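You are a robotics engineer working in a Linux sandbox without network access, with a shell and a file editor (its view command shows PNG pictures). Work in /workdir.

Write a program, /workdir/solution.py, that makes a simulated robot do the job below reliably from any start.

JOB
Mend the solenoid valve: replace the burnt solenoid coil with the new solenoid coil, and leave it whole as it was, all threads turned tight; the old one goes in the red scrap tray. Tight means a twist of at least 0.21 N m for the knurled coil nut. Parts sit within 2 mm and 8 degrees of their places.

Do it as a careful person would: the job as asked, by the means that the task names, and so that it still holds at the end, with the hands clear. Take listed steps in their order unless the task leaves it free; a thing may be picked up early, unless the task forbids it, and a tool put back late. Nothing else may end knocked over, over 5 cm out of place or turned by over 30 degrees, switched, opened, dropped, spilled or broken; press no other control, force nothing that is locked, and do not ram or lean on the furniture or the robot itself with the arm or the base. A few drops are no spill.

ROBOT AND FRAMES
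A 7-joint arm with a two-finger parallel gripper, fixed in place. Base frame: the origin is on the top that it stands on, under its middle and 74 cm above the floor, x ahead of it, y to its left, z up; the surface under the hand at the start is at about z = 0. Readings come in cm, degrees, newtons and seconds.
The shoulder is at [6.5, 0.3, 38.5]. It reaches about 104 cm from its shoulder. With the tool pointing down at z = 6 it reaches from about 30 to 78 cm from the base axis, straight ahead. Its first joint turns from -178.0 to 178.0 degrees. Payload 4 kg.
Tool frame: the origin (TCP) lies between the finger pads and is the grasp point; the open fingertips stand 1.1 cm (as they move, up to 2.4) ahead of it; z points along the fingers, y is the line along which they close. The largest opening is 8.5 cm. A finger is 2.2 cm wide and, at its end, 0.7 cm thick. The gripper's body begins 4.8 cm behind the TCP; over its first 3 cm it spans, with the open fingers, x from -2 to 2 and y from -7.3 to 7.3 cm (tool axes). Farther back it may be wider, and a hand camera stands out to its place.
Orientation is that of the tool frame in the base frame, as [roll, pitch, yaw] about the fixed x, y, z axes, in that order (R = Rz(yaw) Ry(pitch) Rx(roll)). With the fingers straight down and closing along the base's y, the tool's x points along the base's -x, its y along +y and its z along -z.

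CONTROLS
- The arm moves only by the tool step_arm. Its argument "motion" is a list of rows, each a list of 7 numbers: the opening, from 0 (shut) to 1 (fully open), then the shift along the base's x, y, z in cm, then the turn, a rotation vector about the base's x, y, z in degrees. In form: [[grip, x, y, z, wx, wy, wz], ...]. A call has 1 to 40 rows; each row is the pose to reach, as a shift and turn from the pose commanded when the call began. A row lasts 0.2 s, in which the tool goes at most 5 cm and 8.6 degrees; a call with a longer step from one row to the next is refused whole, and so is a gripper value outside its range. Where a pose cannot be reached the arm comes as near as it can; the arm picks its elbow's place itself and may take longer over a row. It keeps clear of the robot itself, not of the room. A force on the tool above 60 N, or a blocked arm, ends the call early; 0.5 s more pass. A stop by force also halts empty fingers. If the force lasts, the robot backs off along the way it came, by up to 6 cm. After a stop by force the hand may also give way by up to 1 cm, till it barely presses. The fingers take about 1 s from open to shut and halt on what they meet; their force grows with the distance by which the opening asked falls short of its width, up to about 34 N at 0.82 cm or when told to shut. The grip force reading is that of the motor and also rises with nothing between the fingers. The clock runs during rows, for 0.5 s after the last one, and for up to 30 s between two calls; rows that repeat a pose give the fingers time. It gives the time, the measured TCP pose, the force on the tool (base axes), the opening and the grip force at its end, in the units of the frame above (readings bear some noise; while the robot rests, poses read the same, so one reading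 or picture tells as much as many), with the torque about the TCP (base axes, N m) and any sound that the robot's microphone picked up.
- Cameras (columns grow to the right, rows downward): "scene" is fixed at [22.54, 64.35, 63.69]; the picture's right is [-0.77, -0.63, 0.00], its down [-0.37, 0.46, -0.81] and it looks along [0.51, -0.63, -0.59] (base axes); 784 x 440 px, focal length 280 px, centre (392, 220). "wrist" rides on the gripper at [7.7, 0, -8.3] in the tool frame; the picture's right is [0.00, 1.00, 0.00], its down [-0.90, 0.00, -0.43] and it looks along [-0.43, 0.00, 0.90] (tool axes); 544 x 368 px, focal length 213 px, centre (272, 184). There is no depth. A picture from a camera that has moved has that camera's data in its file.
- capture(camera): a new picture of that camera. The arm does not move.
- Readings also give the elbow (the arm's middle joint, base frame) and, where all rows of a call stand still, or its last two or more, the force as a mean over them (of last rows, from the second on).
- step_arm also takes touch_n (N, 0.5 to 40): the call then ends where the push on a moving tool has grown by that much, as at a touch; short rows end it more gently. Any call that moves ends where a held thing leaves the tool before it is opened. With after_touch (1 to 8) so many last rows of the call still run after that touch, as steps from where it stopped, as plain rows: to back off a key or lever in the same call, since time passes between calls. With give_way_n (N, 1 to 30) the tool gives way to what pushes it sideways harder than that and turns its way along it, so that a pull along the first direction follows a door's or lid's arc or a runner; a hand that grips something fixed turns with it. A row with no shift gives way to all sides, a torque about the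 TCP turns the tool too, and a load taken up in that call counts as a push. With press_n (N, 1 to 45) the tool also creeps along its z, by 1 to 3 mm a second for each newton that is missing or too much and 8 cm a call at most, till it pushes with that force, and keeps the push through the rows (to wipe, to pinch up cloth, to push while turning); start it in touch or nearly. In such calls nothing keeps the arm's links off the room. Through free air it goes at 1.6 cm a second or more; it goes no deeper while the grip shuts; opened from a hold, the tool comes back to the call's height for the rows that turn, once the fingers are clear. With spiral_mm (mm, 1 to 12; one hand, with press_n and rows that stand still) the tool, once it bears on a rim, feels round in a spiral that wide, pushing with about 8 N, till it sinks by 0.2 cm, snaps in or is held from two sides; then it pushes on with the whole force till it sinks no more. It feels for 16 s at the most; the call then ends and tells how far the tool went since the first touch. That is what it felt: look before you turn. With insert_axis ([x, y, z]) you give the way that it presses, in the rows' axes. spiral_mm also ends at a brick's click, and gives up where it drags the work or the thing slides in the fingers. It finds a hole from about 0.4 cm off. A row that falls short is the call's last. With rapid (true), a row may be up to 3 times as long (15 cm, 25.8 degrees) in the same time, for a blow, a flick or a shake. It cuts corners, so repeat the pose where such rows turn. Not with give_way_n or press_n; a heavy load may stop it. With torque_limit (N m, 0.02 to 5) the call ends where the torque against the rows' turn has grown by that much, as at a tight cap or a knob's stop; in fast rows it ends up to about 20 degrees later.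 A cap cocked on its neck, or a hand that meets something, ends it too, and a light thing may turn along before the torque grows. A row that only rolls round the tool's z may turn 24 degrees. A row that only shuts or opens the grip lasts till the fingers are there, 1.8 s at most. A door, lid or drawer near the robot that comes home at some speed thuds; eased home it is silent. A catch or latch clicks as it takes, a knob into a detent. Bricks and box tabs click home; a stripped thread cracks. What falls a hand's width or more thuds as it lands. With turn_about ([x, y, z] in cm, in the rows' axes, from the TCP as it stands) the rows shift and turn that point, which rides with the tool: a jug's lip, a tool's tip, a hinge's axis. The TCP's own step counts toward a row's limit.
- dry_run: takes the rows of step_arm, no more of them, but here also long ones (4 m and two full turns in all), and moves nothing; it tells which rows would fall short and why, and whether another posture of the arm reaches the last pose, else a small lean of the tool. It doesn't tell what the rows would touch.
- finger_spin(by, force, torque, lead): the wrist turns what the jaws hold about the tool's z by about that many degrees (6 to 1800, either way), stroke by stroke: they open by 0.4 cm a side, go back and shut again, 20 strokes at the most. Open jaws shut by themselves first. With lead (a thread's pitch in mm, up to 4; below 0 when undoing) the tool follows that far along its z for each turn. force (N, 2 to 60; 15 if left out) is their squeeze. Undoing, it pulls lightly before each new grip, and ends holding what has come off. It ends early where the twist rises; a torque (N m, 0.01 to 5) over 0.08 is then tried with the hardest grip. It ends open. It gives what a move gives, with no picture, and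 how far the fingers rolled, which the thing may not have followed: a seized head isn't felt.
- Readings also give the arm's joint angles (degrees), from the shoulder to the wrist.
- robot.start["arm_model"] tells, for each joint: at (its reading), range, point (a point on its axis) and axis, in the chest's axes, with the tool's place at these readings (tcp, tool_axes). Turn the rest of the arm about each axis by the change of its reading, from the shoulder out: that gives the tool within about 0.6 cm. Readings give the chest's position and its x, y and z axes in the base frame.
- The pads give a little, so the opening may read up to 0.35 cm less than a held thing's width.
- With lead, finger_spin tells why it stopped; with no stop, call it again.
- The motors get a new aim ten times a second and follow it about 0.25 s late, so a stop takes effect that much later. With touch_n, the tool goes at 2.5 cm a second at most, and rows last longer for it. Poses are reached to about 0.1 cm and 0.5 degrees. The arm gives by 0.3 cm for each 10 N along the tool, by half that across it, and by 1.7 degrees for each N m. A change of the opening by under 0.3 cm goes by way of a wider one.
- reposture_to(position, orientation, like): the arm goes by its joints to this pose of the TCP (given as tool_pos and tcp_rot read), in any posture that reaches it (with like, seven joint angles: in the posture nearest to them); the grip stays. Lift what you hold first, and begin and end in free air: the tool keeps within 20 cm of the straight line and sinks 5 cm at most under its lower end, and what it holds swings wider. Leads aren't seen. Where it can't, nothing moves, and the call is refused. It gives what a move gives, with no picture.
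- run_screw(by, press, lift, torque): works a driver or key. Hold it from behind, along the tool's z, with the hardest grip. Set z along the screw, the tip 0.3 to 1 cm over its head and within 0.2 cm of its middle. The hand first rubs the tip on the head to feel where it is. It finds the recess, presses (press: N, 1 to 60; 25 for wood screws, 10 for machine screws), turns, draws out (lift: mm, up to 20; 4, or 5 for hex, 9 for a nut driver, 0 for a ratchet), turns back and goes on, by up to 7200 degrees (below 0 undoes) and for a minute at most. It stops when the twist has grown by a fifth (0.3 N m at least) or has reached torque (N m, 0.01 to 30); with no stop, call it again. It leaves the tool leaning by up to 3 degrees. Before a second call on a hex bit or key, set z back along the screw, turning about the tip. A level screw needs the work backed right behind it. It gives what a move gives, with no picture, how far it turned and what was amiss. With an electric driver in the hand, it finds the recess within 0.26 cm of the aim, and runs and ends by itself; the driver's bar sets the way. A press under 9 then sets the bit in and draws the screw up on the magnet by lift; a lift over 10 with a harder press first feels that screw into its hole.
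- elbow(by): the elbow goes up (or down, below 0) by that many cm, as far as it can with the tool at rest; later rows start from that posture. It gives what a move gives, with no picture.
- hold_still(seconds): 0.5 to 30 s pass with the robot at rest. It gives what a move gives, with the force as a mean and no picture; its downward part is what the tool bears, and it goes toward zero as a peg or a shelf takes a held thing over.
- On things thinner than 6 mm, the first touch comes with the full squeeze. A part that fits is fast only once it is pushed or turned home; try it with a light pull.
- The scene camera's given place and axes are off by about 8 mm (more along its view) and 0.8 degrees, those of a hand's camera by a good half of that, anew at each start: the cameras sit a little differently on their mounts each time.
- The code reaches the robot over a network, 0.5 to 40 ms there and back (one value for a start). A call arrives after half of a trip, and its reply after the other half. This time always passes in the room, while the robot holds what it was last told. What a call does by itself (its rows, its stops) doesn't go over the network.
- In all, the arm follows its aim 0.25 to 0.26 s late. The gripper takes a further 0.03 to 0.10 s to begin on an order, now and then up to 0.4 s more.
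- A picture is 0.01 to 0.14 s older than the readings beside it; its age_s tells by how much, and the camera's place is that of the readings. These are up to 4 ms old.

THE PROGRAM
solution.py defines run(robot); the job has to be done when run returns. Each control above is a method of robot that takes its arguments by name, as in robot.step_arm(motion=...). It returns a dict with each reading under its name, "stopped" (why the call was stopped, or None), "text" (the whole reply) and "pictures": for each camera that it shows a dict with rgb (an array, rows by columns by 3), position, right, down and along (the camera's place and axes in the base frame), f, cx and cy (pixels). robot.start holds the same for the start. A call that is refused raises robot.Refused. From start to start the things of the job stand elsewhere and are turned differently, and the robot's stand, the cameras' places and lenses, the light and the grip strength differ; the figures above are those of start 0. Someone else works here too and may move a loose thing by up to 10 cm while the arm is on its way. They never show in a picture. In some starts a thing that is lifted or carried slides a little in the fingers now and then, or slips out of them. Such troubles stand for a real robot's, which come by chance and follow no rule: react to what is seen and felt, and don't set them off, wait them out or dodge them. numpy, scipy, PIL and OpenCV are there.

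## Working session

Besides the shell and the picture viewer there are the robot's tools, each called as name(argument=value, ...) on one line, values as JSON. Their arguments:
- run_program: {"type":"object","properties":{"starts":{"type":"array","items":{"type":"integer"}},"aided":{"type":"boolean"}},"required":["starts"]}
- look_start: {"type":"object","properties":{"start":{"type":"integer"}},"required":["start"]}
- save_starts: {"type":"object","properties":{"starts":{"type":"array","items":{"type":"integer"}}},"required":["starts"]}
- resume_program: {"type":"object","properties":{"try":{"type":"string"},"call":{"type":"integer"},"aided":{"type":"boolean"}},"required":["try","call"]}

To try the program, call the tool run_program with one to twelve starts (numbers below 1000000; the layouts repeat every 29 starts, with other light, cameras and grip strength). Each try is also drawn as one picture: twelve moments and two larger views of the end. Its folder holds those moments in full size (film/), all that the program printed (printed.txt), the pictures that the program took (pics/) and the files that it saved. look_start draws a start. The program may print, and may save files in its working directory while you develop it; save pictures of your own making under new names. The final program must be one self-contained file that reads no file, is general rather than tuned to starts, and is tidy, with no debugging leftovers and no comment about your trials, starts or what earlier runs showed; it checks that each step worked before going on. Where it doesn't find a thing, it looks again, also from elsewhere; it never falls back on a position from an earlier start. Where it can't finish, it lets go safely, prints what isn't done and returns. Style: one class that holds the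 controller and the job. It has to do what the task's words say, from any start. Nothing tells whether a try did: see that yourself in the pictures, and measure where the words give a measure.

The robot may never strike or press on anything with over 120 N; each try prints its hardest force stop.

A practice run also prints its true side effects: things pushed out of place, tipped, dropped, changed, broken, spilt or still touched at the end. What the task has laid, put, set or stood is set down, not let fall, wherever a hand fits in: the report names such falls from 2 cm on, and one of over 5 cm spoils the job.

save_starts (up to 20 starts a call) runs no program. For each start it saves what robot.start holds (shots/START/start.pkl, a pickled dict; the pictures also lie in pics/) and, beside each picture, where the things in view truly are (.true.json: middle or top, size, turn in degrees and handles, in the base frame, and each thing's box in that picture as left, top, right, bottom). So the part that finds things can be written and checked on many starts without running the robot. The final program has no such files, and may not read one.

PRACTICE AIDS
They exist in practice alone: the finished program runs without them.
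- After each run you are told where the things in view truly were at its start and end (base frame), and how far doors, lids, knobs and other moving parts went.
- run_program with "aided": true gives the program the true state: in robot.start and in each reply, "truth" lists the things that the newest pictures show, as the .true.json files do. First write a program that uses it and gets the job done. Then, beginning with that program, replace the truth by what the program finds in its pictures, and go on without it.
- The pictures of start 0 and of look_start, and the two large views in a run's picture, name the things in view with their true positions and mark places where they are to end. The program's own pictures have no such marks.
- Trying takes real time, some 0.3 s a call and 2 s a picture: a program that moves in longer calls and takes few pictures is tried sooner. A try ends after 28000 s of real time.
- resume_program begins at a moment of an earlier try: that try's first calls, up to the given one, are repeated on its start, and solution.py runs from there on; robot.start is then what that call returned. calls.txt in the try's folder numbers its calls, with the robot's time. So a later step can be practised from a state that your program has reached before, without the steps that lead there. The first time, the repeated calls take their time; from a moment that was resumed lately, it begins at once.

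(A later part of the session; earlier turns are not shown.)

```bash
cd /workdir; python3 -c "
import pickle,json,numpy as np
from scipy.spatial.transform import Rotation as Ro
np.set_printoptions(precision=2,suppress=True,linewidth=200)
for i in range(40):
    s=pickle.load(open(f'shots/{i}/start.pkl','rb'))
    R=Ro.from_euler('xyz',s['tcp_rot'],degrees=True).as_matrix()
    w=s['pictures']['wrist']; sc=s['pictures']['scene']
    d={}
    for c in ('scene','wrist'):
        for t in json.load(open(f'shots/{i}/pics/000_{c}.true.json'))['things']:
            n=t['name']
            if n=='solenoid coil' and t['centre'][2]<4: n='new'
            d[n]=t
    g=lambda n:(d[n].get('centre',d[n].get('top')),d[n]['yaw']) if n in d else None
    print(i,s['tool_pos'],R.T@(w['position']-s['tool_pos']),R.T@w['along'],w['f'],sc['f'],'nut',g('knurled coil nut'),'burnt',g('burnt solenoid coil')[0][2] if g('burnt solenoid coil') else None,'new',g('new'),'tray',g('red scrap tray'),'leaf',g('leaflet'), set(d)-{'knurled coil nut','burnt solenoid coil','new','red scrap tray','leaflet','coil spacer','solenoid coil','scrap tray'})
"
```

```text
0 [45.63, -5.84, 40.73] [ 7.71  0.03 -8.11] [-0.43  0.    0.9 ] 213.3 280.4 nut ([52.3, -15.6, 15.8], -45.0) burnt 7.7 new ([53.4, -3.5, 2.2], 136.0) tray ([73.5, -32.5, 0.4], -45.0) leaf ([70.3, 6.7, 13.3], -53.0) set()
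1 [18.37, 42.87, 36.83] [ 7.74 -0.02 -8.11] [-0.43  0.    0.9 ] 213.3 353.8 nut ([43.8, 31.1, 15.8], 45.0) burnt 7.7 new ([42.0, 13.1, 2.2], -67.0) tray ([60.8, 52.3, 0.4], 45.0) leaf ([19.5, 40.9, 13.3], 35.0) set()
2 [3.66, 45.82, 34.9] [ 7.73 -0.02 -8.11] [-0.43  0.    0.9 ] 213.3 340.6 nut ([19.0, 53.0, 15.8], 90.0) burnt 7.7 new ([32.2, 49.7, 2.2], 20.0) tray ([16.0, 80.0, 0.4], 90.0) leaf ([-15.6, 46.0, 13.3], 88.0) set()
3 [36.45, 28.04, 44.37] [ 7.71  0.05 -8.16] [-0.43 -0.    0.9 ] 213.3 284.4 nut ([19.0, 53.0, 15.8], 90.0) burnt 7.7 new ([33.5, 37.8, 2.2], 99.0) tray ([16.0, 80.0, 0.4], 90.0) leaf None set()
4 [47.65, -26.12, 35.73] [ 7.73 -0.05 -8.14] [-0.43  0.    0.9 ] 213.3 264.0 nut ([52.3, -15.6, 15.8], -45.0) burnt 7.7 new ([43.3, -1.5, 2.2], 29.0) tray ([73.5, -32.5, 0.4], -45.0) leaf None set()
5 [42.49, 17.6, 39.85] [ 7.64  0.03 -8.12] [-0.43  0.    0.9 ] 213.3 317.5 nut ([48.0, 26.0, 15.8], 0.0) burnt 7.7 new ([55.3, 17.7, 2.2], 156.0) tray ([75.0, 29.0, 0.4], 0.0) leaf None set()
6 [40.3, 13.8, 44.06] [ 7.69 -0.04 -8.21] [-0.43 -0.    0.9 ] 213.3 271.4 nut ([52.3, -15.6, 15.8], -45.0) burnt 7.7 new ([42.3, -2.6, 2.2], -14.0) tray ([73.5, -32.5, 0.4], -45.0) leaf ([62.0, 4.9, 13.3], -56.0) set()
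7 [38.7, 17.25, 44.57] [ 7.72  0.06 -8.13] [-0.43 -0.    0.9 ] 213.3 285.2 nut ([34.0, 48.0, 15.8], 90.0) burnt 7.7 new ([37.9, 30.0, 2.2], 99.0) tray ([31.0, 75.0, 0.4], 90.0) leaf None set()
8 [22.92, 46.44, 36.64] [ 7.66  0.   -8.16] [-0.43  0.    0.9 ] 213.3 343.9 nut ([19.0, 53.0, 15.8], 90.0) burnt 7.7 new ([27.8, 41.9, 2.2], 100.0) tray ([16.0, 80.0, 0.4], 90.0) leaf None set()
9 [19.65, 38.32, 43.1] [ 7.64  0.01 -8.17] [-0.43  0.    0.9 ] 213.3 318.5 nut ([26.0, 52.0, 15.8], -90.0) burnt 7.7 new ([16.9, 70.4, 2.2], 99.0) tray ([29.0, 25.0, 0.4], -90.0) leaf None set()
10 [41.9, 18.96, 40.55] [ 7.7   0.02 -8.18] [-0.43 -0.    0.9 ] 213.3 288.4 nut ([55.2, 18.4, 15.8], -135.0) burnt 7.7 new ([61.3, 37.5, 2.2], -143.0) tray ([38.2, -2.8, 0.4], -135.0) leaf None set()
11 [37.31, 36.82, 34.87] [ 7.67  0.04 -8.14] [-0.43  0.    0.9 ] 213.3 307.8 nut ([36.8, 31.1, 15.8], 45.0) burnt 7.7 new ([44.4, 23.7, 2.2], 145.0) tray ([53.7, 52.3, 0.4], 45.0) leaf ([10.4, 54.0, 13.3], 47.0) set()
12 [41.33, 17.34, 36.01] [ 7.71  0.06 -8.13] [-0.43  0.    0.9 ] 213.3 291.9 nut ([34.0, 38.0, 15.8], 90.0) burnt 7.7 new ([42.3, 30.5, 2.2], -25.0) tray ([31.0, 65.0, 0.4], 90.0) leaf None set()
13 [11.27, 44.57, 38.05] [ 7.71  0.07 -8.12] [-0.43 -0.    0.9 ] 213.3 349.6 nut ([29.0, 53.0, 15.8], 90.0) burnt 7.7 new ([28.6, 41.2, 2.2], 108.0) tray ([26.0, 80.0, 0.4], 90.0) leaf ([2.9, 48.7, 13.3], 78.0) set()
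14 [11.95, 44.4, 36.13] [ 7.71  0.06 -8.16] [-0.43 -0.    0.9 ] 213.3 343.6 nut ([19.0, 53.0, 15.8], 90.0) burnt 7.7 new ([34.7, 40.4, 2.2], -69.0) tray ([16.0, 80.0, 0.4], 90.0) leaf ([-8.7, 45.7, 13.3], 84.0) set()
15 [22.27, 40.22, 39.55] [ 7.67  0.03 -8.15] [-0.43 -0.    0.9 ] 213.3 360.2 nut ([29.0, 53.0, 15.8], 90.0) burnt 7.7 new ([36.8, 34.9, 2.2], 21.0) tray ([26.0, 80.0, 0.4], 90.0) leaf ([3.6, 52.1, 13.3], 103.0) set()
16 [33.47, 31.53, 43.87] [ 7.68 -0.03 -8.15] [-0.43  0.    0.9 ] 213.3 267.4 nut ([43.0, 21.0, 15.8], 0.0) burnt 7.7 new ([37.6, 31.7, 2.2], 90.0) tray ([70.0, 24.0, 0.4], 0.0) leaf ([50.1, 47.8, 13.3], -8.0) set()
17 [42.94, 24.44, 37.55] [ 7.67  0.04 -8.12] [-0.43 -0.    0.9 ] 213.3 279.2 nut ([29.0, 53.0, 15.8], 90.0) burnt 7.7 new ([32.8, 34.8, 2.2], -104.0) tray ([26.0, 80.0, 0.4], 90.0) leaf None set()
18 [27.38, 40.64, 41.32] [ 7.71  0.04 -8.15] [-0.43  0.    0.9 ] 213.3 329.5 nut ([29.0, 43.0, 15.8], 90.0) burnt 7.7 new ([37.1, 26.3, 2.2], 142.0) tray ([26.0, 70.0, 0.4], 90.0) leaf ([-2.8, 44.1, 13.3], 90.0) set()
19 [34.82, 33.29, 35.83] [ 7.64 -0.   -8.11] [-0.43  0.    0.9 ] 213.3 276.4 nut ([29.0, 53.0, 15.8], 90.0) burnt 7.7 new ([30.7, 32.1, 2.2], -112.0) tray ([26.0, 80.0, 0.4], 90.0) leaf None set()
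20 [0.26, 45.96, 34.87] [ 7.63  0.03 -8.11] [-0.43  0.    0.9 ] 213.3 331.8 nut ([26.0, 52.0, 15.8], -90.0) burnt 7.7 new ([21.9, 81.9, 2.2], 173.0) tray ([29.0, 25.0, 0.4], -90.0) leaf None set()
21 [12.92, 44.12, 36.37] [ 7.66 -0.02 -8.14] [-0.43 -0.    0.9 ] 213.3 276.5 nut ([34.0, 48.0, 15.8], 90.0) burnt 7.7 new ([41.0, 36.8, 2.2], -20.0) tray ([31.0, 75.0, 0.4], 90.0) leaf ([1.3, 48.6, 13.3], 95.0) set()
22 [1.17, 37.6, 42.89] [ 7.69  0.04 -8.15] [-0.43  0.    0.9 ] 213.3 322.9 nut ([34.0, 48.0, 15.8], 90.0) burnt 7.7 new ([47.8, 21.9, 2.2], -32.0) tray ([31.0, 75.0, 0.4], 90.0) leaf ([0.9, 46.5, 13.3], 99.0) set()
23 [51.53, 17.24, 45.02] [ 7.72  0.05 -8.15] [-0.43 -0.    0.9 ] 213.3 347.7 nut ([29.0, 53.0, 15.8], 90.0) burnt 7.7 new ([43.1, 48.0, 2.2], 171.0) tray None leaf None set()
24 [44.33, -12.24, 42.76] [ 7.66 -0.   -8.17] [-0.43 -0.    0.9 ] 213.3 275.7 nut ([53.0, -19.0, 15.8], 0.0) burnt 7.7 new ([51.1, -28.1, 2.2], 128.0) tray ([80.0, -16.0, 0.4], 0.0) leaf ([45.5, 14.2, 13.3], 17.0) set()
25 [12.94, 44.11, 38.35] [ 7.7  -0.08 -8.1 ] [-0.43  0.    0.9 ] 213.3 326.5 nut ([34.0, 48.0, 15.8], 90.0) burnt 7.7 new ([39.5, 29.5, 2.2], -79.0) tray ([31.0, 75.0, 0.4], 90.0) leaf ([9.2, 58.6, 13.3], 78.0) set()
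26 [32.71, -32.32, 36.53] [ 7.71  0.07 -8.13] [-0.43  0.    0.9 ] 213.3 354.0 nut ([53.0, 1.0, 15.8], 0.0) burnt 7.7 new ([58.9, -11.2, 2.2], -89.0) tray ([80.0, 4.0, 0.4], 0.0) leaf None set()
27 [45.76, 4.55, 39.94] [ 7.67  0.04 -8.18] [-0.43 -0.    0.9 ] 213.3 337.3 nut ([55.2, 18.4, 15.8], -135.0) burnt 7.7 new ([65.6, 35.2, 2.2], -36.0) tray ([38.2, -2.8, 0.4], -135.0) leaf None set()
28 [41.55, 17.76, 41.8] [ 7.74 -0.02 -8.11] [-0.43  0.    0.9 ] 213.3 267.0 nut ([43.8, 24.1, 15.8], 45.0) burnt 7.7 new ([56.9, 19.3, 2.2], 5.0) tray ([60.8, 45.3, 0.4], 45.0) leaf None set()
29 [43.25, 7.2, 41.71] [ 7.64 -0.02 -8.14] [-0.43  0.    0.9 ] 213.3 290.2 nut ([52.3, -15.6, 15.8], -45.0) burnt 7.7 new ([53.4, -3.5, 2.2], 136.0) tray ([73.5, -32.5, 0.4], -45.0) leaf ([70.3, 6.7, 13.3], -53.0) set()
30 [47.86, 25.71, 39.42] [ 7.64  0.03 -8.13] [-0.43  0.    0.9 ] 213.3 271.0 nut ([43.8, 31.1, 15.8], 45.0) burnt 7.7 new ([42.0, 13.1, 2.2], -67.0) tray ([60.8, 52.3, 0.4], 45.0) leaf ([19.5, 40.9, 13.3], 35.0) set()
31 [44.83, 30.75, 36.43] [ 7.66  0.01 -8.16] [-0.43 -0.    0.9 ] 213.3 333.6 nut ([19.0, 53.0, 15.8], 90.0) burnt None new ([32.2, 49.7, 2.2], 20.0) tray ([16.0, 80.0, 0.4], 90.0) leaf None set()
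32 [-8.52, 36.63, 41.23] [ 7.66  0.04 -8.18] [-0.43  0.    0.9 ] 213.3 238.4 nut ([19.0, 53.0, 15.8], 90.0) burnt 7.7 new ([33.5, 37.8, 2.2], 99.0) tray ([16.0, 80.0, 0.4], 90.0) leaf ([-1.9, 48.0, 13.3], 85.0) set()
33 [39.66, 19.83, 45.11] [ 7.75  0.04 -8.14] [-0.43 -0.    0.9 ] 213.3 288.5 nut ([52.3, -15.6, 15.8], -45.0) burnt 7.7 new ([43.3, -1.5, 2.2], 29.0) tray ([73.5, -32.5, 0.4], -45.0) leaf None set()
34 [36.07, 28.61, 34.93] [ 7.68  0.05 -8.14] [-0.43  0.    0.9 ] 213.3 313.6 nut ([48.0, 26.0, 15.8], 0.0) burnt 7.7 new ([55.3, 17.7, 2.2], 156.0) tray ([75.0, 29.0, 0.4], 0.0) leaf ([51.7, 59.7, 13.3], -16.0) set()
35 [51.47, 15.61, 43.42] [ 7.69  0.02 -8.15] [-0.43  0.    0.9 ] 213.3 266.2 nut ([52.3, -15.6, 15.8], -45.0) burnt 7.7 new ([42.3, -2.6, 2.2], -14.0) tray ([73.5, -32.5, 0.4], -45.0) leaf ([62.0, 4.9, 13.3], -56.0) set()
36 [29.8, 37.8, 36.24] [ 7.68  0.06 -8.14] [-0.43  0.    0.9 ] 213.3 276.1 nut ([34.0, 48.0, 15.8], 90.0) burnt 7.7 new ([37.9, 30.0, 2.2], 99.0) tray ([31.0, 75.0, 0.4], 90.0) leaf ([12.7, 49.0, 13.3], 93.0) set()
37 [-8.12, 43.04, 37.44] [ 7.67  0.01 -8.11] [-0.43  0.    0.9 ] 213.3 272.8 nut ([19.0, 53.0, 15.8], 90.0) burnt 7.7 new ([27.8, 41.9, 2.2], 100.0) tray ([16.0, 80.0, 0.4], 90.0) leaf ([-15.7, 45.5, 13.3], 79.0) set()
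38 [4.16, 42.61, 40.07] [ 7.67  0.   -8.17] [-0.43  0.    0.9 ] 213.3 349.5 nut ([26.0, 52.0, 15.8], -90.0) burnt 7.7 new ([16.9, 70.4, 2.2], 99.0) tray ([29.0, 25.0, 0.4], -90.0) leaf None set()
39 [29.35, 33.24, 39.26] [ 7.52  0.05 -7.76] [-0.43 -0.    0.9 ] 213.3 299.4 nut ([55.2, 18.4, 15.8], -135.0) burnt 7.7 new ([61.3, 37.5, 2.2], -143.0) tray ([38.2, -2.8, 0.4], -135.0) leaf None set()
```

```bash
cd /workdir; python3 -c "
from PIL import Image
for b in range(5):
  im=Image.new('RGB',(784*2,440*3))
  for i in range(6):
    im.paste(Image.open(f'shots/{b*6+i}/pics/000_scene.png'),(784*(i%2),440*(i//2)))
  im.save(f'v/s{b}.png')
"
```

```text
(no output)
```

View /workdir/v/s0.png

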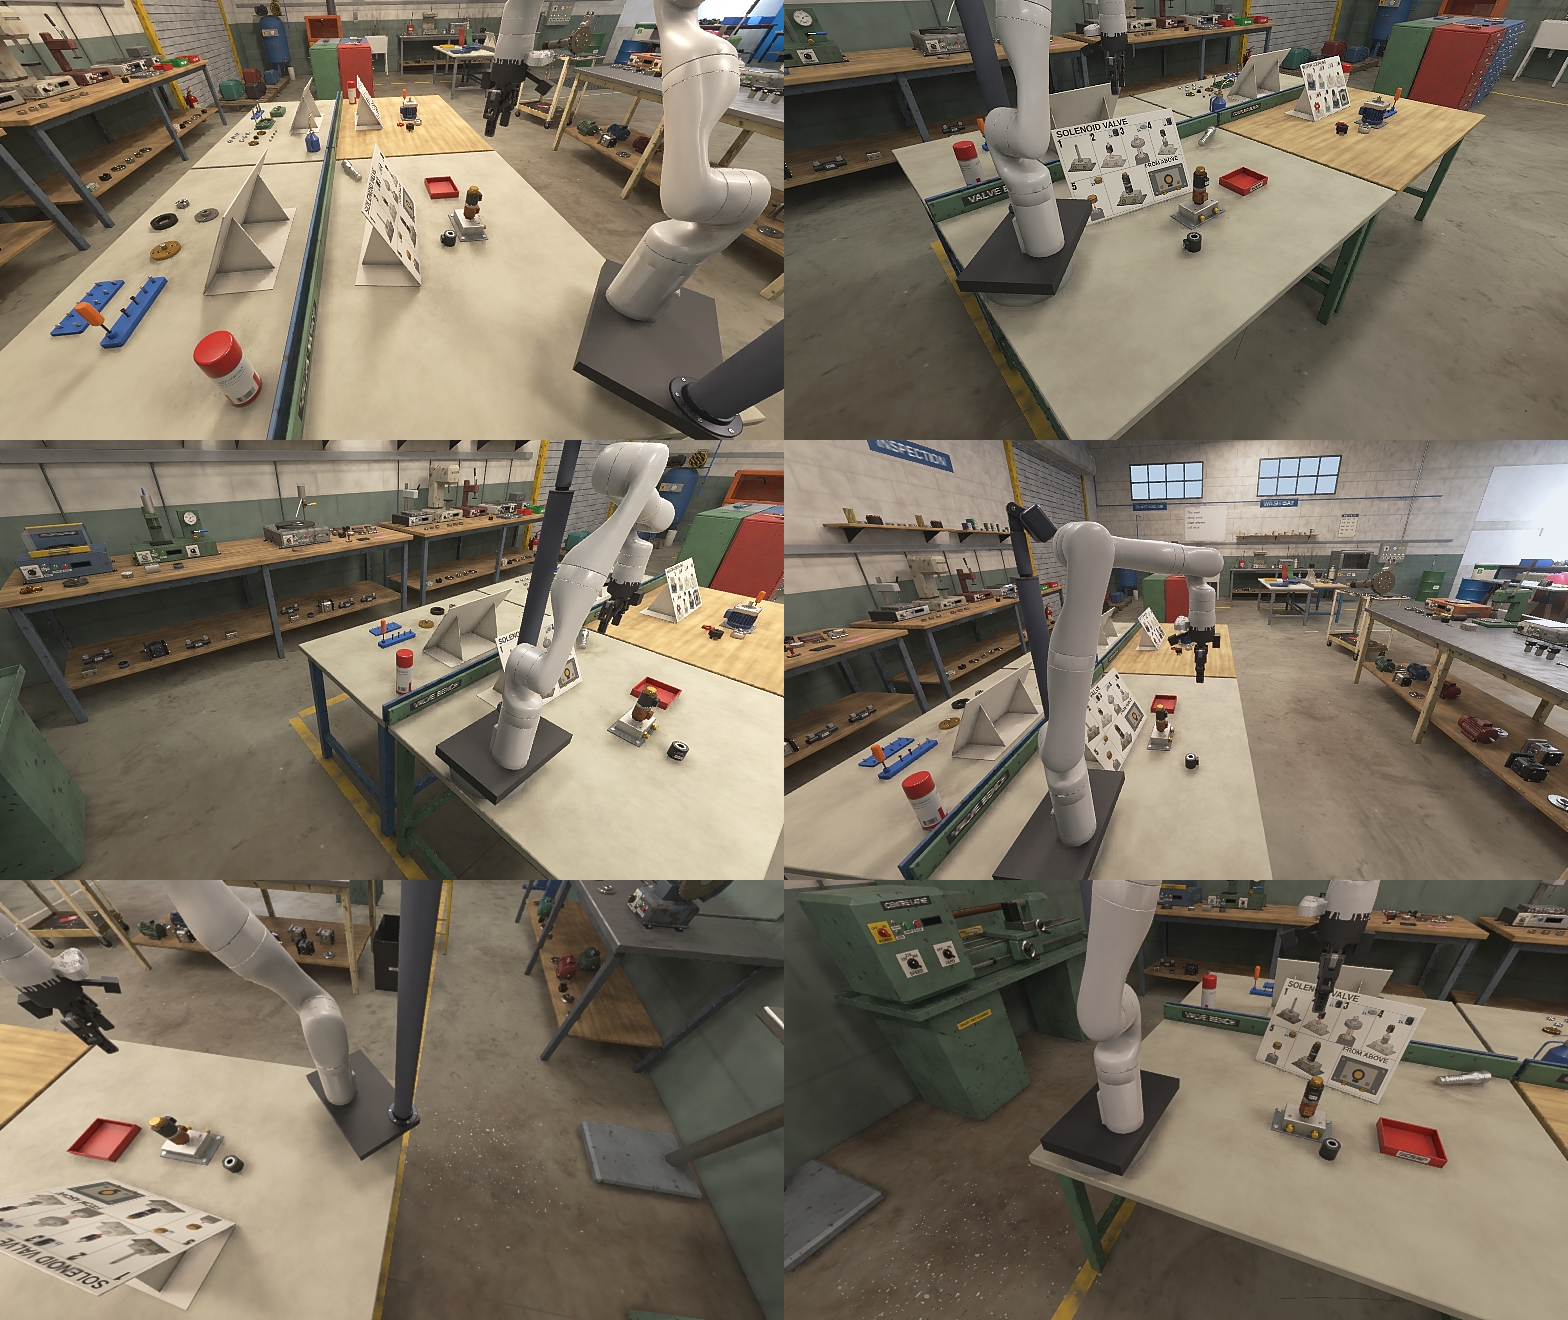

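```bash
cd /workdir; cat > lib0.py <<'EOF'
import numpy as np, pickle, time
from scipy.spatial.transform import Rotation as Ro
np.set_printoptions(precision=3, suppress=True, linewidth=200)
def down(yaw, lean=0.0):
    # camera side (tool x) points to azimuth yaw
    return Ro.from_euler('z', yaw, degrees=True).as_matrix() @ Ro.from_euler('y', lean, degrees=True).as_matrix() @ np.diag([1.,-1,-1])
class A:
    def __init__(s, robot):
        s.r=robot; s.last=robot.start; s.grip=1.0; s.shots=[]
    @property
    def p(s): return np.array(s.last['tool_pos'],float)
    @property
    def R(s): return Ro.from_euler('xyz', s.last['tcp_rot'], degrees=True).as_matrix()
    def go(s,p,R=None,grip=None,v=4.0,w=8.0,hold=1,**kw):
        if grip is not None: s.grip=grip
        d=np.array(p,float)-s.p
        rv=Ro.from_matrix((s.R if R is None else R)@s.R.T).as_rotvec(degrees=True) if R is not None else np.zeros(3)
        n=int(max(1,np.ceil(np.linalg.norm(d)/v),np.ceil(np.linalg.norm(rv)/w)))
        rows=[[s.grip,*(d*k/n),*(rv*k/n)] for k in list(range(1,n+1))+[n]*hold]
        s.last=s.r.step_arm(motion=[[float(x) for x in r] for r in rows],**kw)
        return s.last
    def show(s,tag=''):
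        l=s.last
        print(tag,'t',l['time'],l['tool_pos'],l['tcp_rot'],'F',l['force'],'T',l['wrist_torque'],'gap',l['finger_gap'],l['grip_force'],'stop',l['stopped'])
    def snap(s):
        c=s.r.capture(camera='wrist')
        s.shots.append(dict(pic=dict(c['pictures']['wrist']),p=s.p,R=s.R))
        return c
    def save(s,name='shots.pkl'):
        pickle.dump(s.shots,open(name,'wb'))
EOF
cat lib0.py > solution.py; cat >> solution.py <<'EOF'
def run(robot):
    a=A(robot)
    print(robot.start['truth'])
    nut=np.array([52.3,-15.6,16.7]); new=np.array([43.3,-1.5,4.3])
    t=time.time(); r=a.go(nut+[0,0,15],down(180)); print(r['text']); print(r.keys(), r['pictures'].keys(), time.time()-t)
    c=a.snap(); print(c['text'], c.keys())
    for yaw in (180,225,135,90):
        a.go(nut+[0,0,3],down(yaw)); a.show(); a.go(nut+[0,0,3],down(yaw)); a.show(); a.snap()
    # side views
    for yaw in (225,):
        d=np.array([np.cos(np.radians(yaw)),np.sin(np.radians(yaw)),0])
        a.go(nut+[0,0,5]+d*6,down(yaw)); 
        a.go(nut+[0,0,-3]+d*6,down(yaw,25)); a.show(); a.snap()
        a.go(nut+[0,0,-9]+d*6,down(yaw,40)); a.show(); a.snap()
        a.go(nut+[0,0,8]+d*6,down(yaw)); 
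    a.go(new+[0,0,20],down(180)); 
    a.go(new+[0,0,3],down(180)); a.show(); a.snap()
    a.go(new+[7,0,3],down(180)); a.show(); a.snap()
    a.go(new+[0,0,20],down(180)); 
    a.save()
EOF
```

```text
(no output)
```

run_program(starts=[4], aided=true)

```text
start 4: the program ran to its end; ended at 28 s after 26 calls; force stops 0; side effects: none; picture: runs/003_start4/film.png
truly, at the start (base frame, cm): solenoid coil middle [43.3, -1.5, 2.2], turned 29.0 degrees; coil spacer middle [52.3, -15.6, 10.3], turned -45.0 degrees; solenoid coil middle [52.0, -15.9, 12.8], turned -45.0 degrees; knurled coil nut middle [52.3, -15.6, 15.8], turned -45.0 degrees; burnt solenoid coil middle [52.0, -15.9, 7.7], turned -45.0 degrees; red scrap tray top [73.5, -32.5, 0.4], turned -45.0 degrees; scrap tray middle [73.5, -32.5, 1.5], turned -45.0 degrees
truly, at the end (base frame, cm): solenoid coil middle [43.3, -1.5, 2.2], turned 29.0 degrees; coil spacer middle [52.3, -15.6, 10.3], turned -45.0 degrees; solenoid coil middle [52.0, -15.9, 12.8], turned -45.0 degrees; knurled coil nut middle [52.3, -15.6, 15.8], turned -45.0 degrees; burnt solenoid coil middle [52.0, -15.9, 7.7], turned -45.0 degrees; leaflet middle [68.5, 4.3, 13.3], turned -52.0 degrees
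me': 'burnt solenoid coil', 'centre': [52.0, -15.9, 7.7], 'size': [4.2, 5.2, 4.3], 'yaw': -45.0, 'tilt': 0, 'foot_top_z': [5.5, 9.8]}, {'name': 'red scrap tray', 'top': [73.5, -32.5, 0.4], 'size': [12.8, 10.8], 'yaw': -45.0}, {'name': 'scrap tray', 'centre': [73.5, -32.5, 1.5], 'size': [14.0, 12.0, 3.0], 'yaw': -45.0, 'tilt': 0, 'foot_top_z': [0.0, 3.0]}]
time: 1.5
tool_pos: [52.25, -15.76, 31.64]
tcp_rot: [180.0, -0.1, 180.0]
force: [0.0, -0.1, -0.4]
wrist_torque: [-0.04, -0.02, 0.03]
finger_gap: 8.53
grip_force: 0.0
joint angles: [-3.1, 29.7, 24.9, 86.1, -13.0, 67.1, -149.7]
elbow: [27.17, -1.84, 74.85]
joints allow a turn about the tool's z of: [60.0, -360.0]
chest position: [-0.01, 0.0, 38.48]
chest axes: [[1.0, 0.0001, 0.0], [-0.0001, 1.0, 0.0], [0.0, 0.0, 1.0]]
dict_keys(['stopped', 'text', 'time', 'tool_pos', 'tcp_rot', 'force', 'wrist_torque', 'finger_gap', 'grip_force', 'joint angles', 'elbow', "joints allow a turn about the tool's z of", 'chest position', 'chest axes', 'truth', 'pictures']) dict_keys([]) 0.8922240734100342
taken dict_keys(['stopped', 'text', 'taken', 'truth', 'pictures'])
 t 2.9 [52.38, -15.47, 19.64] [180.0, 0.0, 180.0] F [-0.4, -0.3, 0.4] T [-0.02, -0.01, 0.01] gap 8.53 0.0 stop None
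 t 3.8 [52.32, -15.57, 19.74] [180.0, 0.0, 180.0] F [-0.2, 0.3, -0.2] T [0.0, -0.03, -0.01] gap 8.53 0.0 stop None
 t 5.7 [52.3, -15.57, 19.77] [179.9, -0.1, -135.0] F [0.2, 0.0, 0.2] T [0.01, 0.02, -0.01] gap 8.53 0.0 stop None
 t 6.6 [52.24, -15.64, 19.68] [179.9, -0.1, -135.1] F [0.9, 0.3, 0.4] T [0.01, -0.05, 0.01] gap 8.53 0.0 stop None
 t 9.8 [52.34, -15.54, 19.77] [180.0, 0.2, 135.0] F [-0.1, -0.6, 0.6] T [-0.02, -0.02, -0.02] gap 8.53 0.1 stop None
 t 10.7 [52.27, -15.66, 19.64] [180.0, 0.2, 135.1] F [-0.3, 1.1, 0.5] T [0.0, -0.03, 0.02] gap 8.53 0.1 stop None
 t 12.7 [52.09, -15.52, 19.69] [-179.8, -0.1, 106.6] F [-0.2, -0.8, 0.1] T [-0.03, 0.02, 0.0] gap 8.53 0.0 stop None
 t 13.4 [52.1, -15.52, 19.69] [-179.9, -0.3, 106.5] F [0.0, -0.5, 0.5] T [0.01, 0.01, 0.01] gap 8.53 0.1 stop None
 t 18.7 [47.97, -19.95, 13.64] [-179.5, 24.9, -134.8] F [0.5, 0.8, -0.6] T [-0.03, 0.03, 0.01] gap 8.53 0.0 stop None
 t 19.8 [48.2, -19.71, 7.7] [-179.8, 39.8, -134.8] F [-0.7, -0.6, -0.4] T [-0.02, -0.03, 0.01] gap 8.53 0.1 stop None
 t 25.4 [43.34, -1.48, 7.0] [179.5, 0.0, 179.8] F [0.2, 0.7, 0.6] T [-0.04, 0.0, 0.0] gap 8.53 0.1 stop None
 t 26.5 [50.24, -1.47, 7.43] [-179.9, -0.4, -179.7] F [0.6, -0.7, -0.9] T [0.02, 0.02, 0.01] gap 8.53 0.1 stop None
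```

```bash
cd /workdir; ls runs/003_start4 runs/003_start4/*/; cat runs/003_start4/calls.txt | cut -c1-200 | head -30; cat > mont.py <<'EOF'
import sys,glob
from PIL import Image
def mont(files,out,cols=3,scale=1.0,crop=None):
    ims=[Image.open(f).convert('RGB') if isinstance(f,str) else Image.fromarray(f) for f in files]
    if crop: ims=[i.crop(crop) for i in ims]
    w,h=[int(x*scale) for x in ims[0].size]
    im=Image.new('RGB',(w*cols,h*((len(ims)+cols-1)//cols)))
    for k,i in enumerate(ims): im.paste(i.resize((w,h),Image.LANCZOS),(w*(k%cols),h*(k//cols)))
    im.save(out)
if __name__=='__main__':
    mont(sys.argv[4:],sys.argv[1],int(sys.argv[2]),float(sys.argv[3]))
EOF
python3 mont.py v/a.png 3 1 runs/003_start4/pics/*wrist.png
```

```text
runs/003_start4:
calls.txt
film
film.png
pics
printed.txt
shots.pkl
solution.py

runs/003_start4/film/:
00_0s.png
01_0s.png
02_6s.png
03_6s.png
04_13s.png
05_13s.png
06_19s.png
07_19s.png
08_25s.png
09_25s.png
10_28s.png
11_28s.png

runs/003_start4/pics/:
000_scene.json
000_scene.png
000_wrist.json
000_wrist.png
002_wrist.json
002_wrist.png
005_wrist.json
005_wrist.png
009_wrist.json
009_wrist.png
012_wrist.json
012_wrist.png
016_wrist.json
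016_wrist.png
020_wrist.json
020_wrist.png
022_wrist.json
022_wrist.png
027_wrist.json
027_wrist.png
029_wrist.json
029_wrist.png
1 1.5 s step_arm
2 1.5 s capture
3 2.9 s step_arm
4 3.8 s step_arm
5 3.8 s capture
6 5.7 s step_arm
7 6.6 s step_arm
8 6.6 s capture
9 9.8 s step_arm
10 10.7 s step_arm
11 10.7 s capture
12 12.7 s step_arm
13 13.4 s step_arm
14 13.4 s capture
15 17.2 s step_arm
16 18.7 s step_arm
17 18.7 s capture
18 19.8 s step_arm
19 19.8 s capture
20 21.7 s step_arm
21 23.6 s step_arm
22 25.4 s step_arm
23 25.4 s capture
24 26.5 s step_arm
25 26.5 s capture
26 28.2 s step_arm
```

View /workdir/v/a.png

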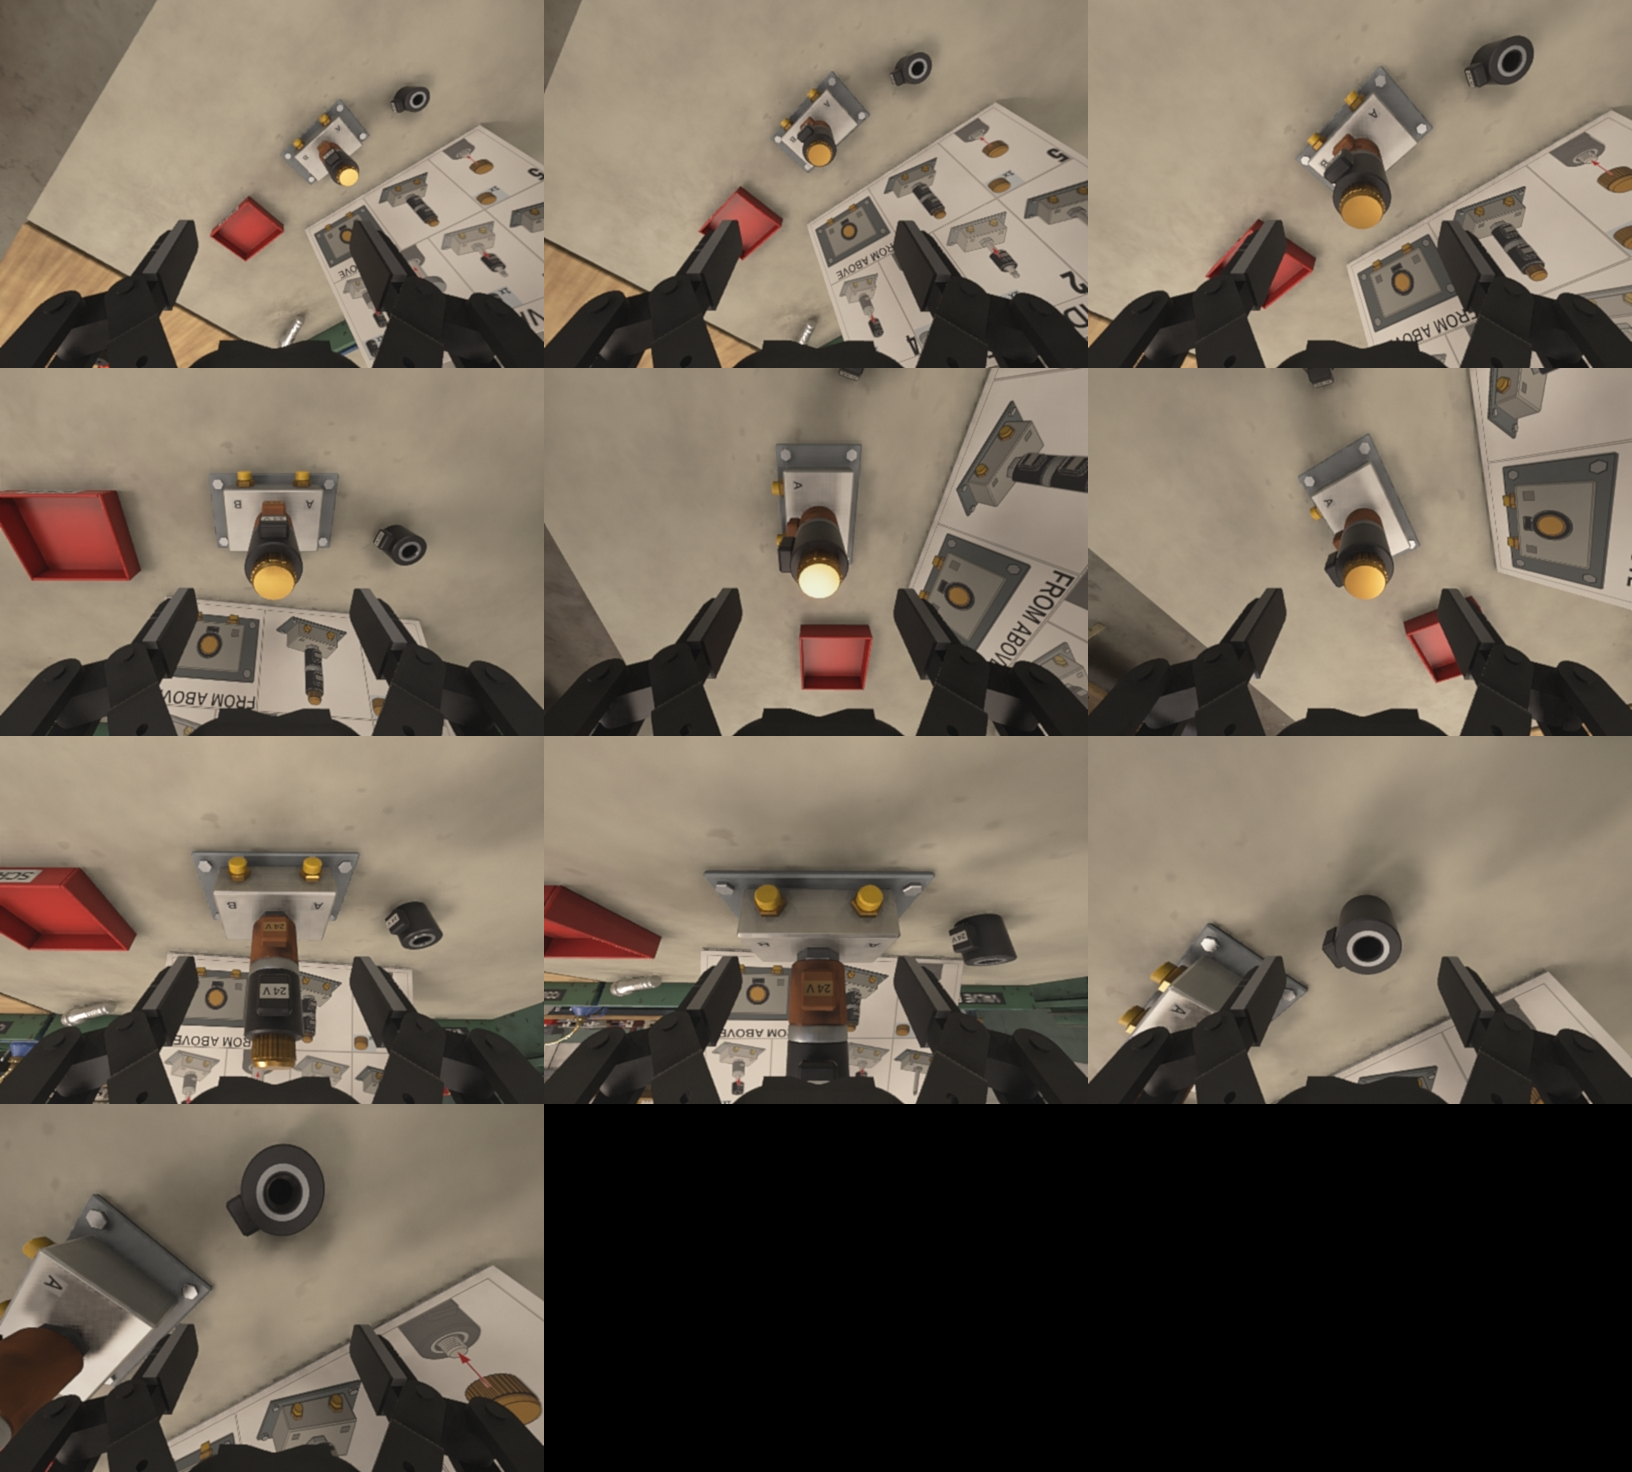

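```bash
cd /workdir; cat > kin.py <<'EOF'
import numpy as np, pickle, json
from scipy.spatial.transform import Rotation as Ro
from scipy.optimize import least_squares
np.set_printoptions(precision=1, suppress=True, linewidth=200)
from lib0 import down
np.set_printoptions(precision=1, suppress=True, linewidth=200)
def model(s):
    m=s['arm_model']; c=np.array(s['chest position'])
    def fk(q,pts=False):
        R=np.eye(3); t=np.zeros(3); P=[]
        for k in range(7):
            Rk=Ro.from_rotvec(np.array(m['axis'][k])*np.radians(q[k]-m['at'][k])).as_matrix(); p=np.array(m['point'][k])
            P.append(R@p+t+c)
            t=t+R@(p-Rk@p); R=R@Rk
        if pts: return np.array(P)
        return R@np.array(m['tcp'])+t+c, R@np.array(m['tool_axes']).T
    return fk
def truth(i):
    d={}
    for c in ('scene','wrist'):
        for t in json.load(open(f'shots/{i}/pics/000_{c}.true.json'))['things']:
            n=t['name']
            if n=='solenoid coil' and t['centre'][2]<4: n='new'
            d[n]=t
    return d
if __name__=='__main__':
    s=pickle.load(open('shots/0/start.pkl','rb')); fk=model(s)
    print(fk([0]*7), fk([0]*7,True)); print(fk([0,30,0,90,0,60,0]))
    print(fk([-3.1, 29.7, 24.9, 86.1, -13.0, 67.1, -149.7]))
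    for i in range(40):
        s=pickle.load(open(f'shots/{i}/start.pkl','rb')); d=truth(i)
        n=d['knurled coil nut']; o=np.array(n['centre'][:2]); y=n['yaw']; R=Ro.from_euler('z',y,degrees=True).as_matrix()[:2,:2]
        L=lambda k:(R.T@(np.array(d[k]['centre'][:2])-o),(d[k]['yaw']-y+180)%360-180) if k in d else None
        print(i,np.array(s['joint angles']),s['elbow'],'base',R.T@-o,'new',L('new'),'leaf',L('leaflet'))
EOF
python3 kin.py
```

```text
(array([  6. ,   0.2, 142.9]), array([[-1., -0., -0.],
       [ 0., -1.,  0.],
       [-0.,  0.,  1.]])) [[  6.    0.   25.6]
 [  6.   -0.5  38.5]
 [  6.   -1.2  59.5]
 [  6.   -0.5  80.5]
 [  6.    0.1 101.4]
 [  6.    0.1 112. ]
 [  6.    0.1 128.7]]
(array([54.3,  0.1, 28.2]), array([[ 1.,  0., -0.],
       [ 0., -1., -0.],
       [-0.,  0., -1.]]))
(array([ 52.3, -15.7,  31.6]), array([[-1., -0., -0.],
       [-0.,  1., -0.],
       [ 0., -0., -1.]]))
0 [119.  -46.   79.4  92.8  45.3  95.6 141.6] [21.47, -25.65, 68.16] base [-48. -26.] new (array([-7.8,  9.3]), -179.0) leaf (array([-3. , 28.5]), -8.0)
1 [ 71.   20.8  -3.9  87.9   1.5  71.3 104.9] [11.14, 14.0, 77.96] base [-53.   9.] new (array([-14. , -11.5]), -112.0) leaf (array([-10.3,  24.1]), -10.0)
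2 [88.8 23.4 -5.8 87.7  2.5 69.  84.9] [6.88, 16.68, 77.18] base [-53.  19.] new (array([ -3.3, -13.2]), -70.0) leaf (array([-7. , 34.6]), -2.0)
3 [ 34.7  14.5 -10.4  82.9   2.6  82.8 134.9] [14.89, 5.68, 79.29] base [-53.  19.] new (array([-15.2, -14.5]), 9.0) leaf None
4 [ -16.    28.    26.1   80.9  -12.4   74.  -137.1] [25.19, -6.41, 75.29] base [-48. -26.] new (array([-16.3,   3.6]), 74.0) leaf None
5 [ -1.7  17.7 -36.7  90.6  10.8  75.3 143.5] [18.27, -0.86, 78.66] base [-48. -26.] new (array([ 7.3, -8.3]), 156.0) leaf None
6 [-21.8  14.5 -55.6  90.   12.1  81.8 145.3] [15.2, -4.7, 79.17] base [-48. -26.] new (array([-16.3,   2.1]), 31.0) leaf (array([-7.6, 21.4]), -11.0)
7 [-15.   14.  -54.3  89.2  11.4  82.5 140.1] [15.05, -3.17, 79.56] base [-48.  34.] new (array([-18. ,  -3.9]), 9.0) leaf None
8 [ 72.9  26.9   4.8  78.5  -2.3  74.6 112. ] [12.12, 18.18, 76.05] base [-53.  19.] new (array([-11.1,  -8.8]), 10.0) leaf None
9 [ 69.   13.4  -1.6  86.5   0.4  80.2 109.4] [10.05, 9.25, 79.42] base [ 52. -26.] new (array([-18.4,  -9.1]), -171.0) leaf None
10 [  0.6  17.5 -36.5  89.5  10.6  76.5 141.7] [18.4, -0.33, 78.9] base [ 52. -26.] new (array([-17.8,  -9.2]), -8.0) leaf None
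11 [ 45.   26.6  -7.   82.8   3.3  70.8 127.7] [19.87, 13.05, 76.07] base [-48.   4.] new (array([  0.1, -10.6]), 100.0) leaf (array([-2.5, 34.9]), 2.0)
12 [ -7.3  19.9 -45.   97.5  15.1  68.9 138.5] [19.69, -2.75, 78.23] base [-38.  34.] new (array([-7.5, -8.3]), -115.0) leaf None
13 [80.3 20.7 -4.1 85.8  1.5 73.6 95.5] [8.75, 14.85, 77.74] base [-53.  29.] new (array([-11.8,   0.4]), 18.0) leaf (array([-4.3, 26.1]), -12.0)
14 [79.1 21.4 -4.4 88.4  1.7 70.2 96.2] [9.33, 14.61, 77.97] base [-53.  19.] new (array([-12.6, -15.7]), -159.0) leaf (array([-7.3, 27.7]), -6.0)
15 [ 68.   18.    0.3  86.8  -0.1  75.2 112.3] [11.39, 11.75, 78.28] base [-53.  29.] new (array([-18.1,  -7.8]), -69.0) leaf (array([-0.9, 25.4]), 13.0)
16 [ 46.5  14.8  -3.1  83.2   0.8  82.  130.4] [13.72, 7.58, 79.22] base [-43. -21.] new (array([-5.4, 10.7]), 90.0) leaf (array([ 7.1, 26.8]), -8.0)
17 [ 16.   22.  -25.1  87.1   9.6  72.9 137.7] [21.06, 3.65, 77.39] base [-53.  29.] new (array([-18.2,  -3.8]), 166.0) leaf None
18 [ 64.2  20.8   3.1  79.4  -1.1  79.9 118.9] [13.19, 13.19, 77.84] base [-43.  29.] new (array([-16.7,  -8.1]), 52.0) leaf (array([ 1.1, 31.8]), 0.0)
19 [ 43.9  20.7  -7.1  90.2   2.7  69.2 128.5] [17.12, 9.99, 77.94] base [-53.  29.] new (array([-20.9,  -1.7]), 158.0) leaf None
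20 [93.4 24.  -5.2 86.9  2.3 69.2 81. ] [5.39, 17.12, 77.05] base [ 52. -26.] new (array([-29.9,  -4.1]), -97.0) leaf None
21 [77.6 21.1 -4.7 88.4  1.8 70.6 97.4] [9.68, 14.79, 77.81] base [-48.  34.] new (array([-11.2,  -7. ]), -110.0) leaf (array([ 0.6, 32.7]), 5.0)
22 [94.6  9.8 -3.1 91.5  0.5 78.7 82.3] [5.78, 7.19, 79.9] base [-48.  34.] new (array([-26.1, -13.8]), -122.0) leaf (array([-1.5, 33.1]), 9.0)
23 [ -2.8  29.8 -43.1  66.3  19.8  91.  144.1] [26.37, -1.77, 75.17] base [-53.  29.] new (array([ -5. , -14.1]), 81.0) leaf None
24 [  -1.5   12.9   21.    88.4   -4.7   79.6 -157.2] [15.34, -0.99, 79.33] base [-53.  19.] new (array([-1.9, -9.1]), 128.0) leaf (array([-7.5, 33.2]), 17.0)
25 [78.6 20.1 -3.4 86.1  1.3 73.7 97.9] [9.37, 14.09, 77.99] base [-48.  34.] new (array([-18.5,  -5.5]), -169.0) leaf (array([10.6, 24.8]), -12.0)
26 [ -48.    17.3    3.5   93.6   -1.1   69.2 -128.3] [13.95, -9.76, 78.56] base [-53.  -1.] new (array([  5.9, -12.2]), -89.0) leaf None
27 [-37.1  24.8 -63.9  90.9  22.6  78.5 150.7] [19.21, -11.24, 76.79] base [ 52. -26.] new (array([-19.2,  -4.5]), 99.0) leaf None
28 [ -8.   17.8 -46.5  89.   13.1  78.9 140.4] [18.17, -2.54, 78.61] base [-48.   13.9] new (array([  5.9, -12.7]), -40.0) leaf None
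29 [-39.   23.4 -71.3  91.8  22.4  81.  145.5] [18.06, -10.78, 77.46] base [-48. -26.] new (array([-7.8,  9.3]), -179.0) leaf (array([-3. , 28.5]), -8.0)
30 [ 17.9  27.6 -22.4  74.7  10.4  79.7 140.2] [24.34, 5.26, 75.9] base [-53.   9.] new (array([-14. , -11.5]), -112.0) leaf (array([-10.3,  24.1]), -10.0)
31 [ 32.1  27.7  -9.9  78.2   4.8  74.4 137.8] [22.81, 9.73, 75.63] base [-53.  19.] new (array([ -3.3, -13.2]), -70.0) leaf None
32 [ 80.5  16.3 -40.9  90.4  10.8  77.3  57.4] [8.67, 11.01, 78.72] base [-53.  19.] new (array([-15.2, -14.5]), 9.0) leaf (array([-5. , 20.9]), -5.0)
33 [  1.1  14.  -38.   85.3   8.6  83.6 140.8] [15.93, -0.46, 79.48] base [-48. -26.] new (array([-16.3,   3.6]), 74.0) leaf None
34 [ 36.5  18.1  -9.3  95.9   3.1  66.2 133.5] [16.5, 7.15, 78.64] base [-48. -26.] new (array([ 7.3, -8.3]), 156.0) leaf (array([ 3.7, 33.7]), -16.0)
35 [ -5.   28.7 -41.7  70.5  18.6  87.3 146.2] [25.78, -2.29, 75.8] base [-48. -26.] new (array([-16.3,   2.1]), 31.0) leaf (array([-7.6, 21.4]), -11.0)
36 [ 53.7  21.2  -5.5  88.5   2.1  70.4 120.4] [15.53, 11.94, 77.58] base [-48.  34.] new (array([-18. ,  -3.9]), 9.0) leaf (array([ 1. , 21.3]), 3.0)
37 [ 95.   22.6 -19.2  85.5   7.6  73.1  65. ] [5.12, 15.85, 77.51] base [-53.  19.] new (array([-11.1,  -8.8]), 10.0) leaf (array([-7.5, 34.7]), -11.0)
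38 [91.  16.9 -1.8 87.4  0.5 75.7 87.2] [6.08, 12.17, 78.78] base [ 52. -26.] new (array([-18.4,  -9.1]), -171.0) leaf None
39 [ 50.3  14.7  -5.7  92.    1.5  73.3 123.7] [13.07, 7.69, 79.19] base [ 52. -26.] new (array([-17.8,  -9.2]), -8.0) leaf None
```

```bash
cd /workdir; cat lib0.py > solution.py; cat >> solution.py <<'EOF'
def tr(a,name):
    for t in a.last.get('truth',[]):
        if t['name']==name: print('   ',t)
def run(robot):
    a=A(robot)
    nut=np.array([52.3,-15.56,0]); az=-135
    a.go(nut+[0,0,30],down(az)); a.show()
    a.go(nut+[0,0,21],down(az),grip=0.55); a.show()
    a.go(nut+[0,0,17.6],down(az),v=1.5); a.show()
    a.go(nut+[0,0,17.6],down(az)); a.show(); a.snap()
    for k in range(4):
        a.last=robot.finger_spin(by=-360,force=25,lead=-1.5); print(a.last['text']); 
        c=a.snap(); print([t for t in c['truth'] if 'nut' in t['name']])
        if a.last['finger_gap']<3.1: break
    a.grip=0
    a.go(a.p+[0,0,4],v=1); a.show(); c=a.snap(); print([t for t in c['truth'] if 'nut' in t['name']])
    robot.capture(camera='scene')
    a.save()
EOF
```

```text
(no output)
```

run_program(starts=[4], aided=true)

```text
start 4: the program ran to its end; ended at 158 s after 16 calls; force stops 0; side effects: none; picture: runs/004_start4/film.png
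truly, at the start (base frame, cm): solenoid coil middle [43.3, -1.5, 2.2], turned 29.0 degrees; coil spacer middle [52.3, -15.6, 10.3], turned -45.0 degrees; solenoid coil middle [52.0, -15.9, 12.8], turned -45.0 degrees; knurled coil nut middle [52.3, -15.6, 15.8], turned -45.0 degrees; burnt solenoid coil middle [52.0, -15.9, 7.7], turned -45.0 degrees; red scrap tray top [73.5, -32.5, 0.4], turned -45.0 degrees; scrap tray middle [73.5, -32.5, 1.5], turned -45.0 degrees
truly, at the end (base frame, cm): solenoid coil middle [43.3, -1.5, 2.2], turned 29.0 degrees; coil spacer middle [52.3, -15.6, 10.3], turned -45.0 degrees; solenoid coil middle [52.0, -15.9, 12.9], turned -45.0 degrees; knurled coil nut middle [52.3, -15.6, 16.4], turned -45.0 degrees; burnt solenoid coil middle [52.0, -15.9, 7.7], turned -45.0 degrees; red scrap tray top [73.5, -32.5, 0.4], turned -45.0 degrees; leaflet middle [68.5, 4.3, 13.3], turned -52.0 degrees; scrap tray middle [73.5, -32.5, 1.5], turned -45.0 degrees
0.1 stop None
time: 33.9
tool_pos: [52.32, -15.58, 17.82]
tcp_rot: [180.0, 0.1, 45.1]
force: [-1.3, 0.3, -0.2]
mean force: [0.18, -0.05, -0.21]
wrist_torque: [0.02, 0.01, 0.02]
finger_gap: 4.47
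grip_force: 0.1
joint angles: [-35.7, 43.0, -27.5, 95.0, 25.1, 48.4, 42.6]
elbow: [28.92, -17.05, 69.57]
chest position: [-0.01, 0.0, 38.48]
chest axes: [[1.0, 0.0, 0.0], [0.0, 1.0, 0.0], [0.0, 0.0, 1.0]]
fingers rolled: -360.0
strokes: 3
[{'name': 'knurled coil nut', 'centre': [52.3, -15.6, 16.0], 'size': [3.0, 3.0, 1.7], 'yaw': -45.0, 'tilt': 0, 'foot_top_z': [15.1, 16.8]}]
time: 74.4
tool_pos: [52.35, -15.54, 18.02]
tcp_rot: [179.8, 0.1, 45.3]
force: [1.3, -0.4, -0.2]
mean force: [-0.24, -0.13, 0.19]
wrist_torque: [0.01, 0.03, -0.01]
finger_gap: 4.47
grip_force: 0.2
joint angles: [-31.8, 41.3, -21.0, 95.2, 19.2, 46.9, 47.7]
elbow: [29.26, -15.0, 70.06]
chest position: [-0.01, 0.0, 38.48]
chest axes: [[1.0, 0.0, 0.0], [0.0, 1.0, 0.0], [0.0, 0.0, 1.0]]
fingers rolled: -360.0
strokes: 4
[{'name': 'knurled coil nut', 'centre': [52.3, -15.6, 16.1], 'size': [3.0, 3.0, 1.7], 'yaw': -45.0, 'tilt': 0, 'foot_top_z': [15.3, 17.0]}]
time: 115.6
tool_pos: [52.34, -15.5, 18.17]
tcp_rot: [179.5, 0.0, 45.1]
force: [-0.6, 0.0, -0.3]
mean force: [-0.19, 0.0, -0.05]
wrist_torque: [-0.03, 0.0, -0.03]
finger_gap: 4.47
grip_force: 0.1
joint angles: [-29.5, 40.4, -17.3, 95.6, 15.9, 46.1, 50.1]
elbow: [29.31, -13.78, 70.7]
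chest position: [-0.01, 0.0, 38.48]
chest axes: [[1.0, 0.0, 0.0], [0.0, 1.0, 0.0], [0.0, 0.0, 1.0]]
fingers rolled: -360.0
strokes: 4
[{'name': 'knurled coil nut', 'centre': [52.3, -15.6, 16.3], 'size': [3.0, 3.0, 1.7], 'yaw': -46.0, 'tilt': 0, 'foot_top_z': [15.4, 17.1]}]
time: 156.5
tool_pos: [52.28, -15.53, 18.41]
tcp_rot: [179.1, -0.3, 45.5]
force: [-0.1, -0.1, 1.2]
mean force: [0.15, 0.2, 0.11]
wrist_torque: [0.01, 0.0, 0.0]
finger_gap: 4.47
grip_force: 0.0
joint angles: [-28.5, 39.5, -15.5, 96.2, 14.1, 45.2, 52.1]
elbow: [29.44, -13.24, 71.2]
chest position: [-0.01, 0.0, 38.48]
chest axes: [[1.0, 0.0, 0.0], [0.0, 1.0, 0.0], [0.0, 0.0, 1.0]]
fingers rolled: -360.0
strokes: 4
[{'name': 'knurled coil nut', 'centre': [52.3, -15.6, 16.4], 'size': [3.0, 3.0, 1.7], 'yaw': -45.0, 'tilt': 0, 'foot_top_z': [15.6, 17.3]}]
 t 158.1 [52.3, -15.49, 22.35] [179.1, -0.3, 45.5] F [-0.6, 0.0, 0.1] T [-0.01, 0.01, 0.02] gap 0.0 32.1 stop None
[{'name': 'knurled coil nut', 'centre': [52.3, -15.6, 16.4], 'size': [3.0, 3.0, 1.7], 'yaw': -45.0, 'tilt': 0, 'foot_top_z': [15.6, 17.3]}]
```

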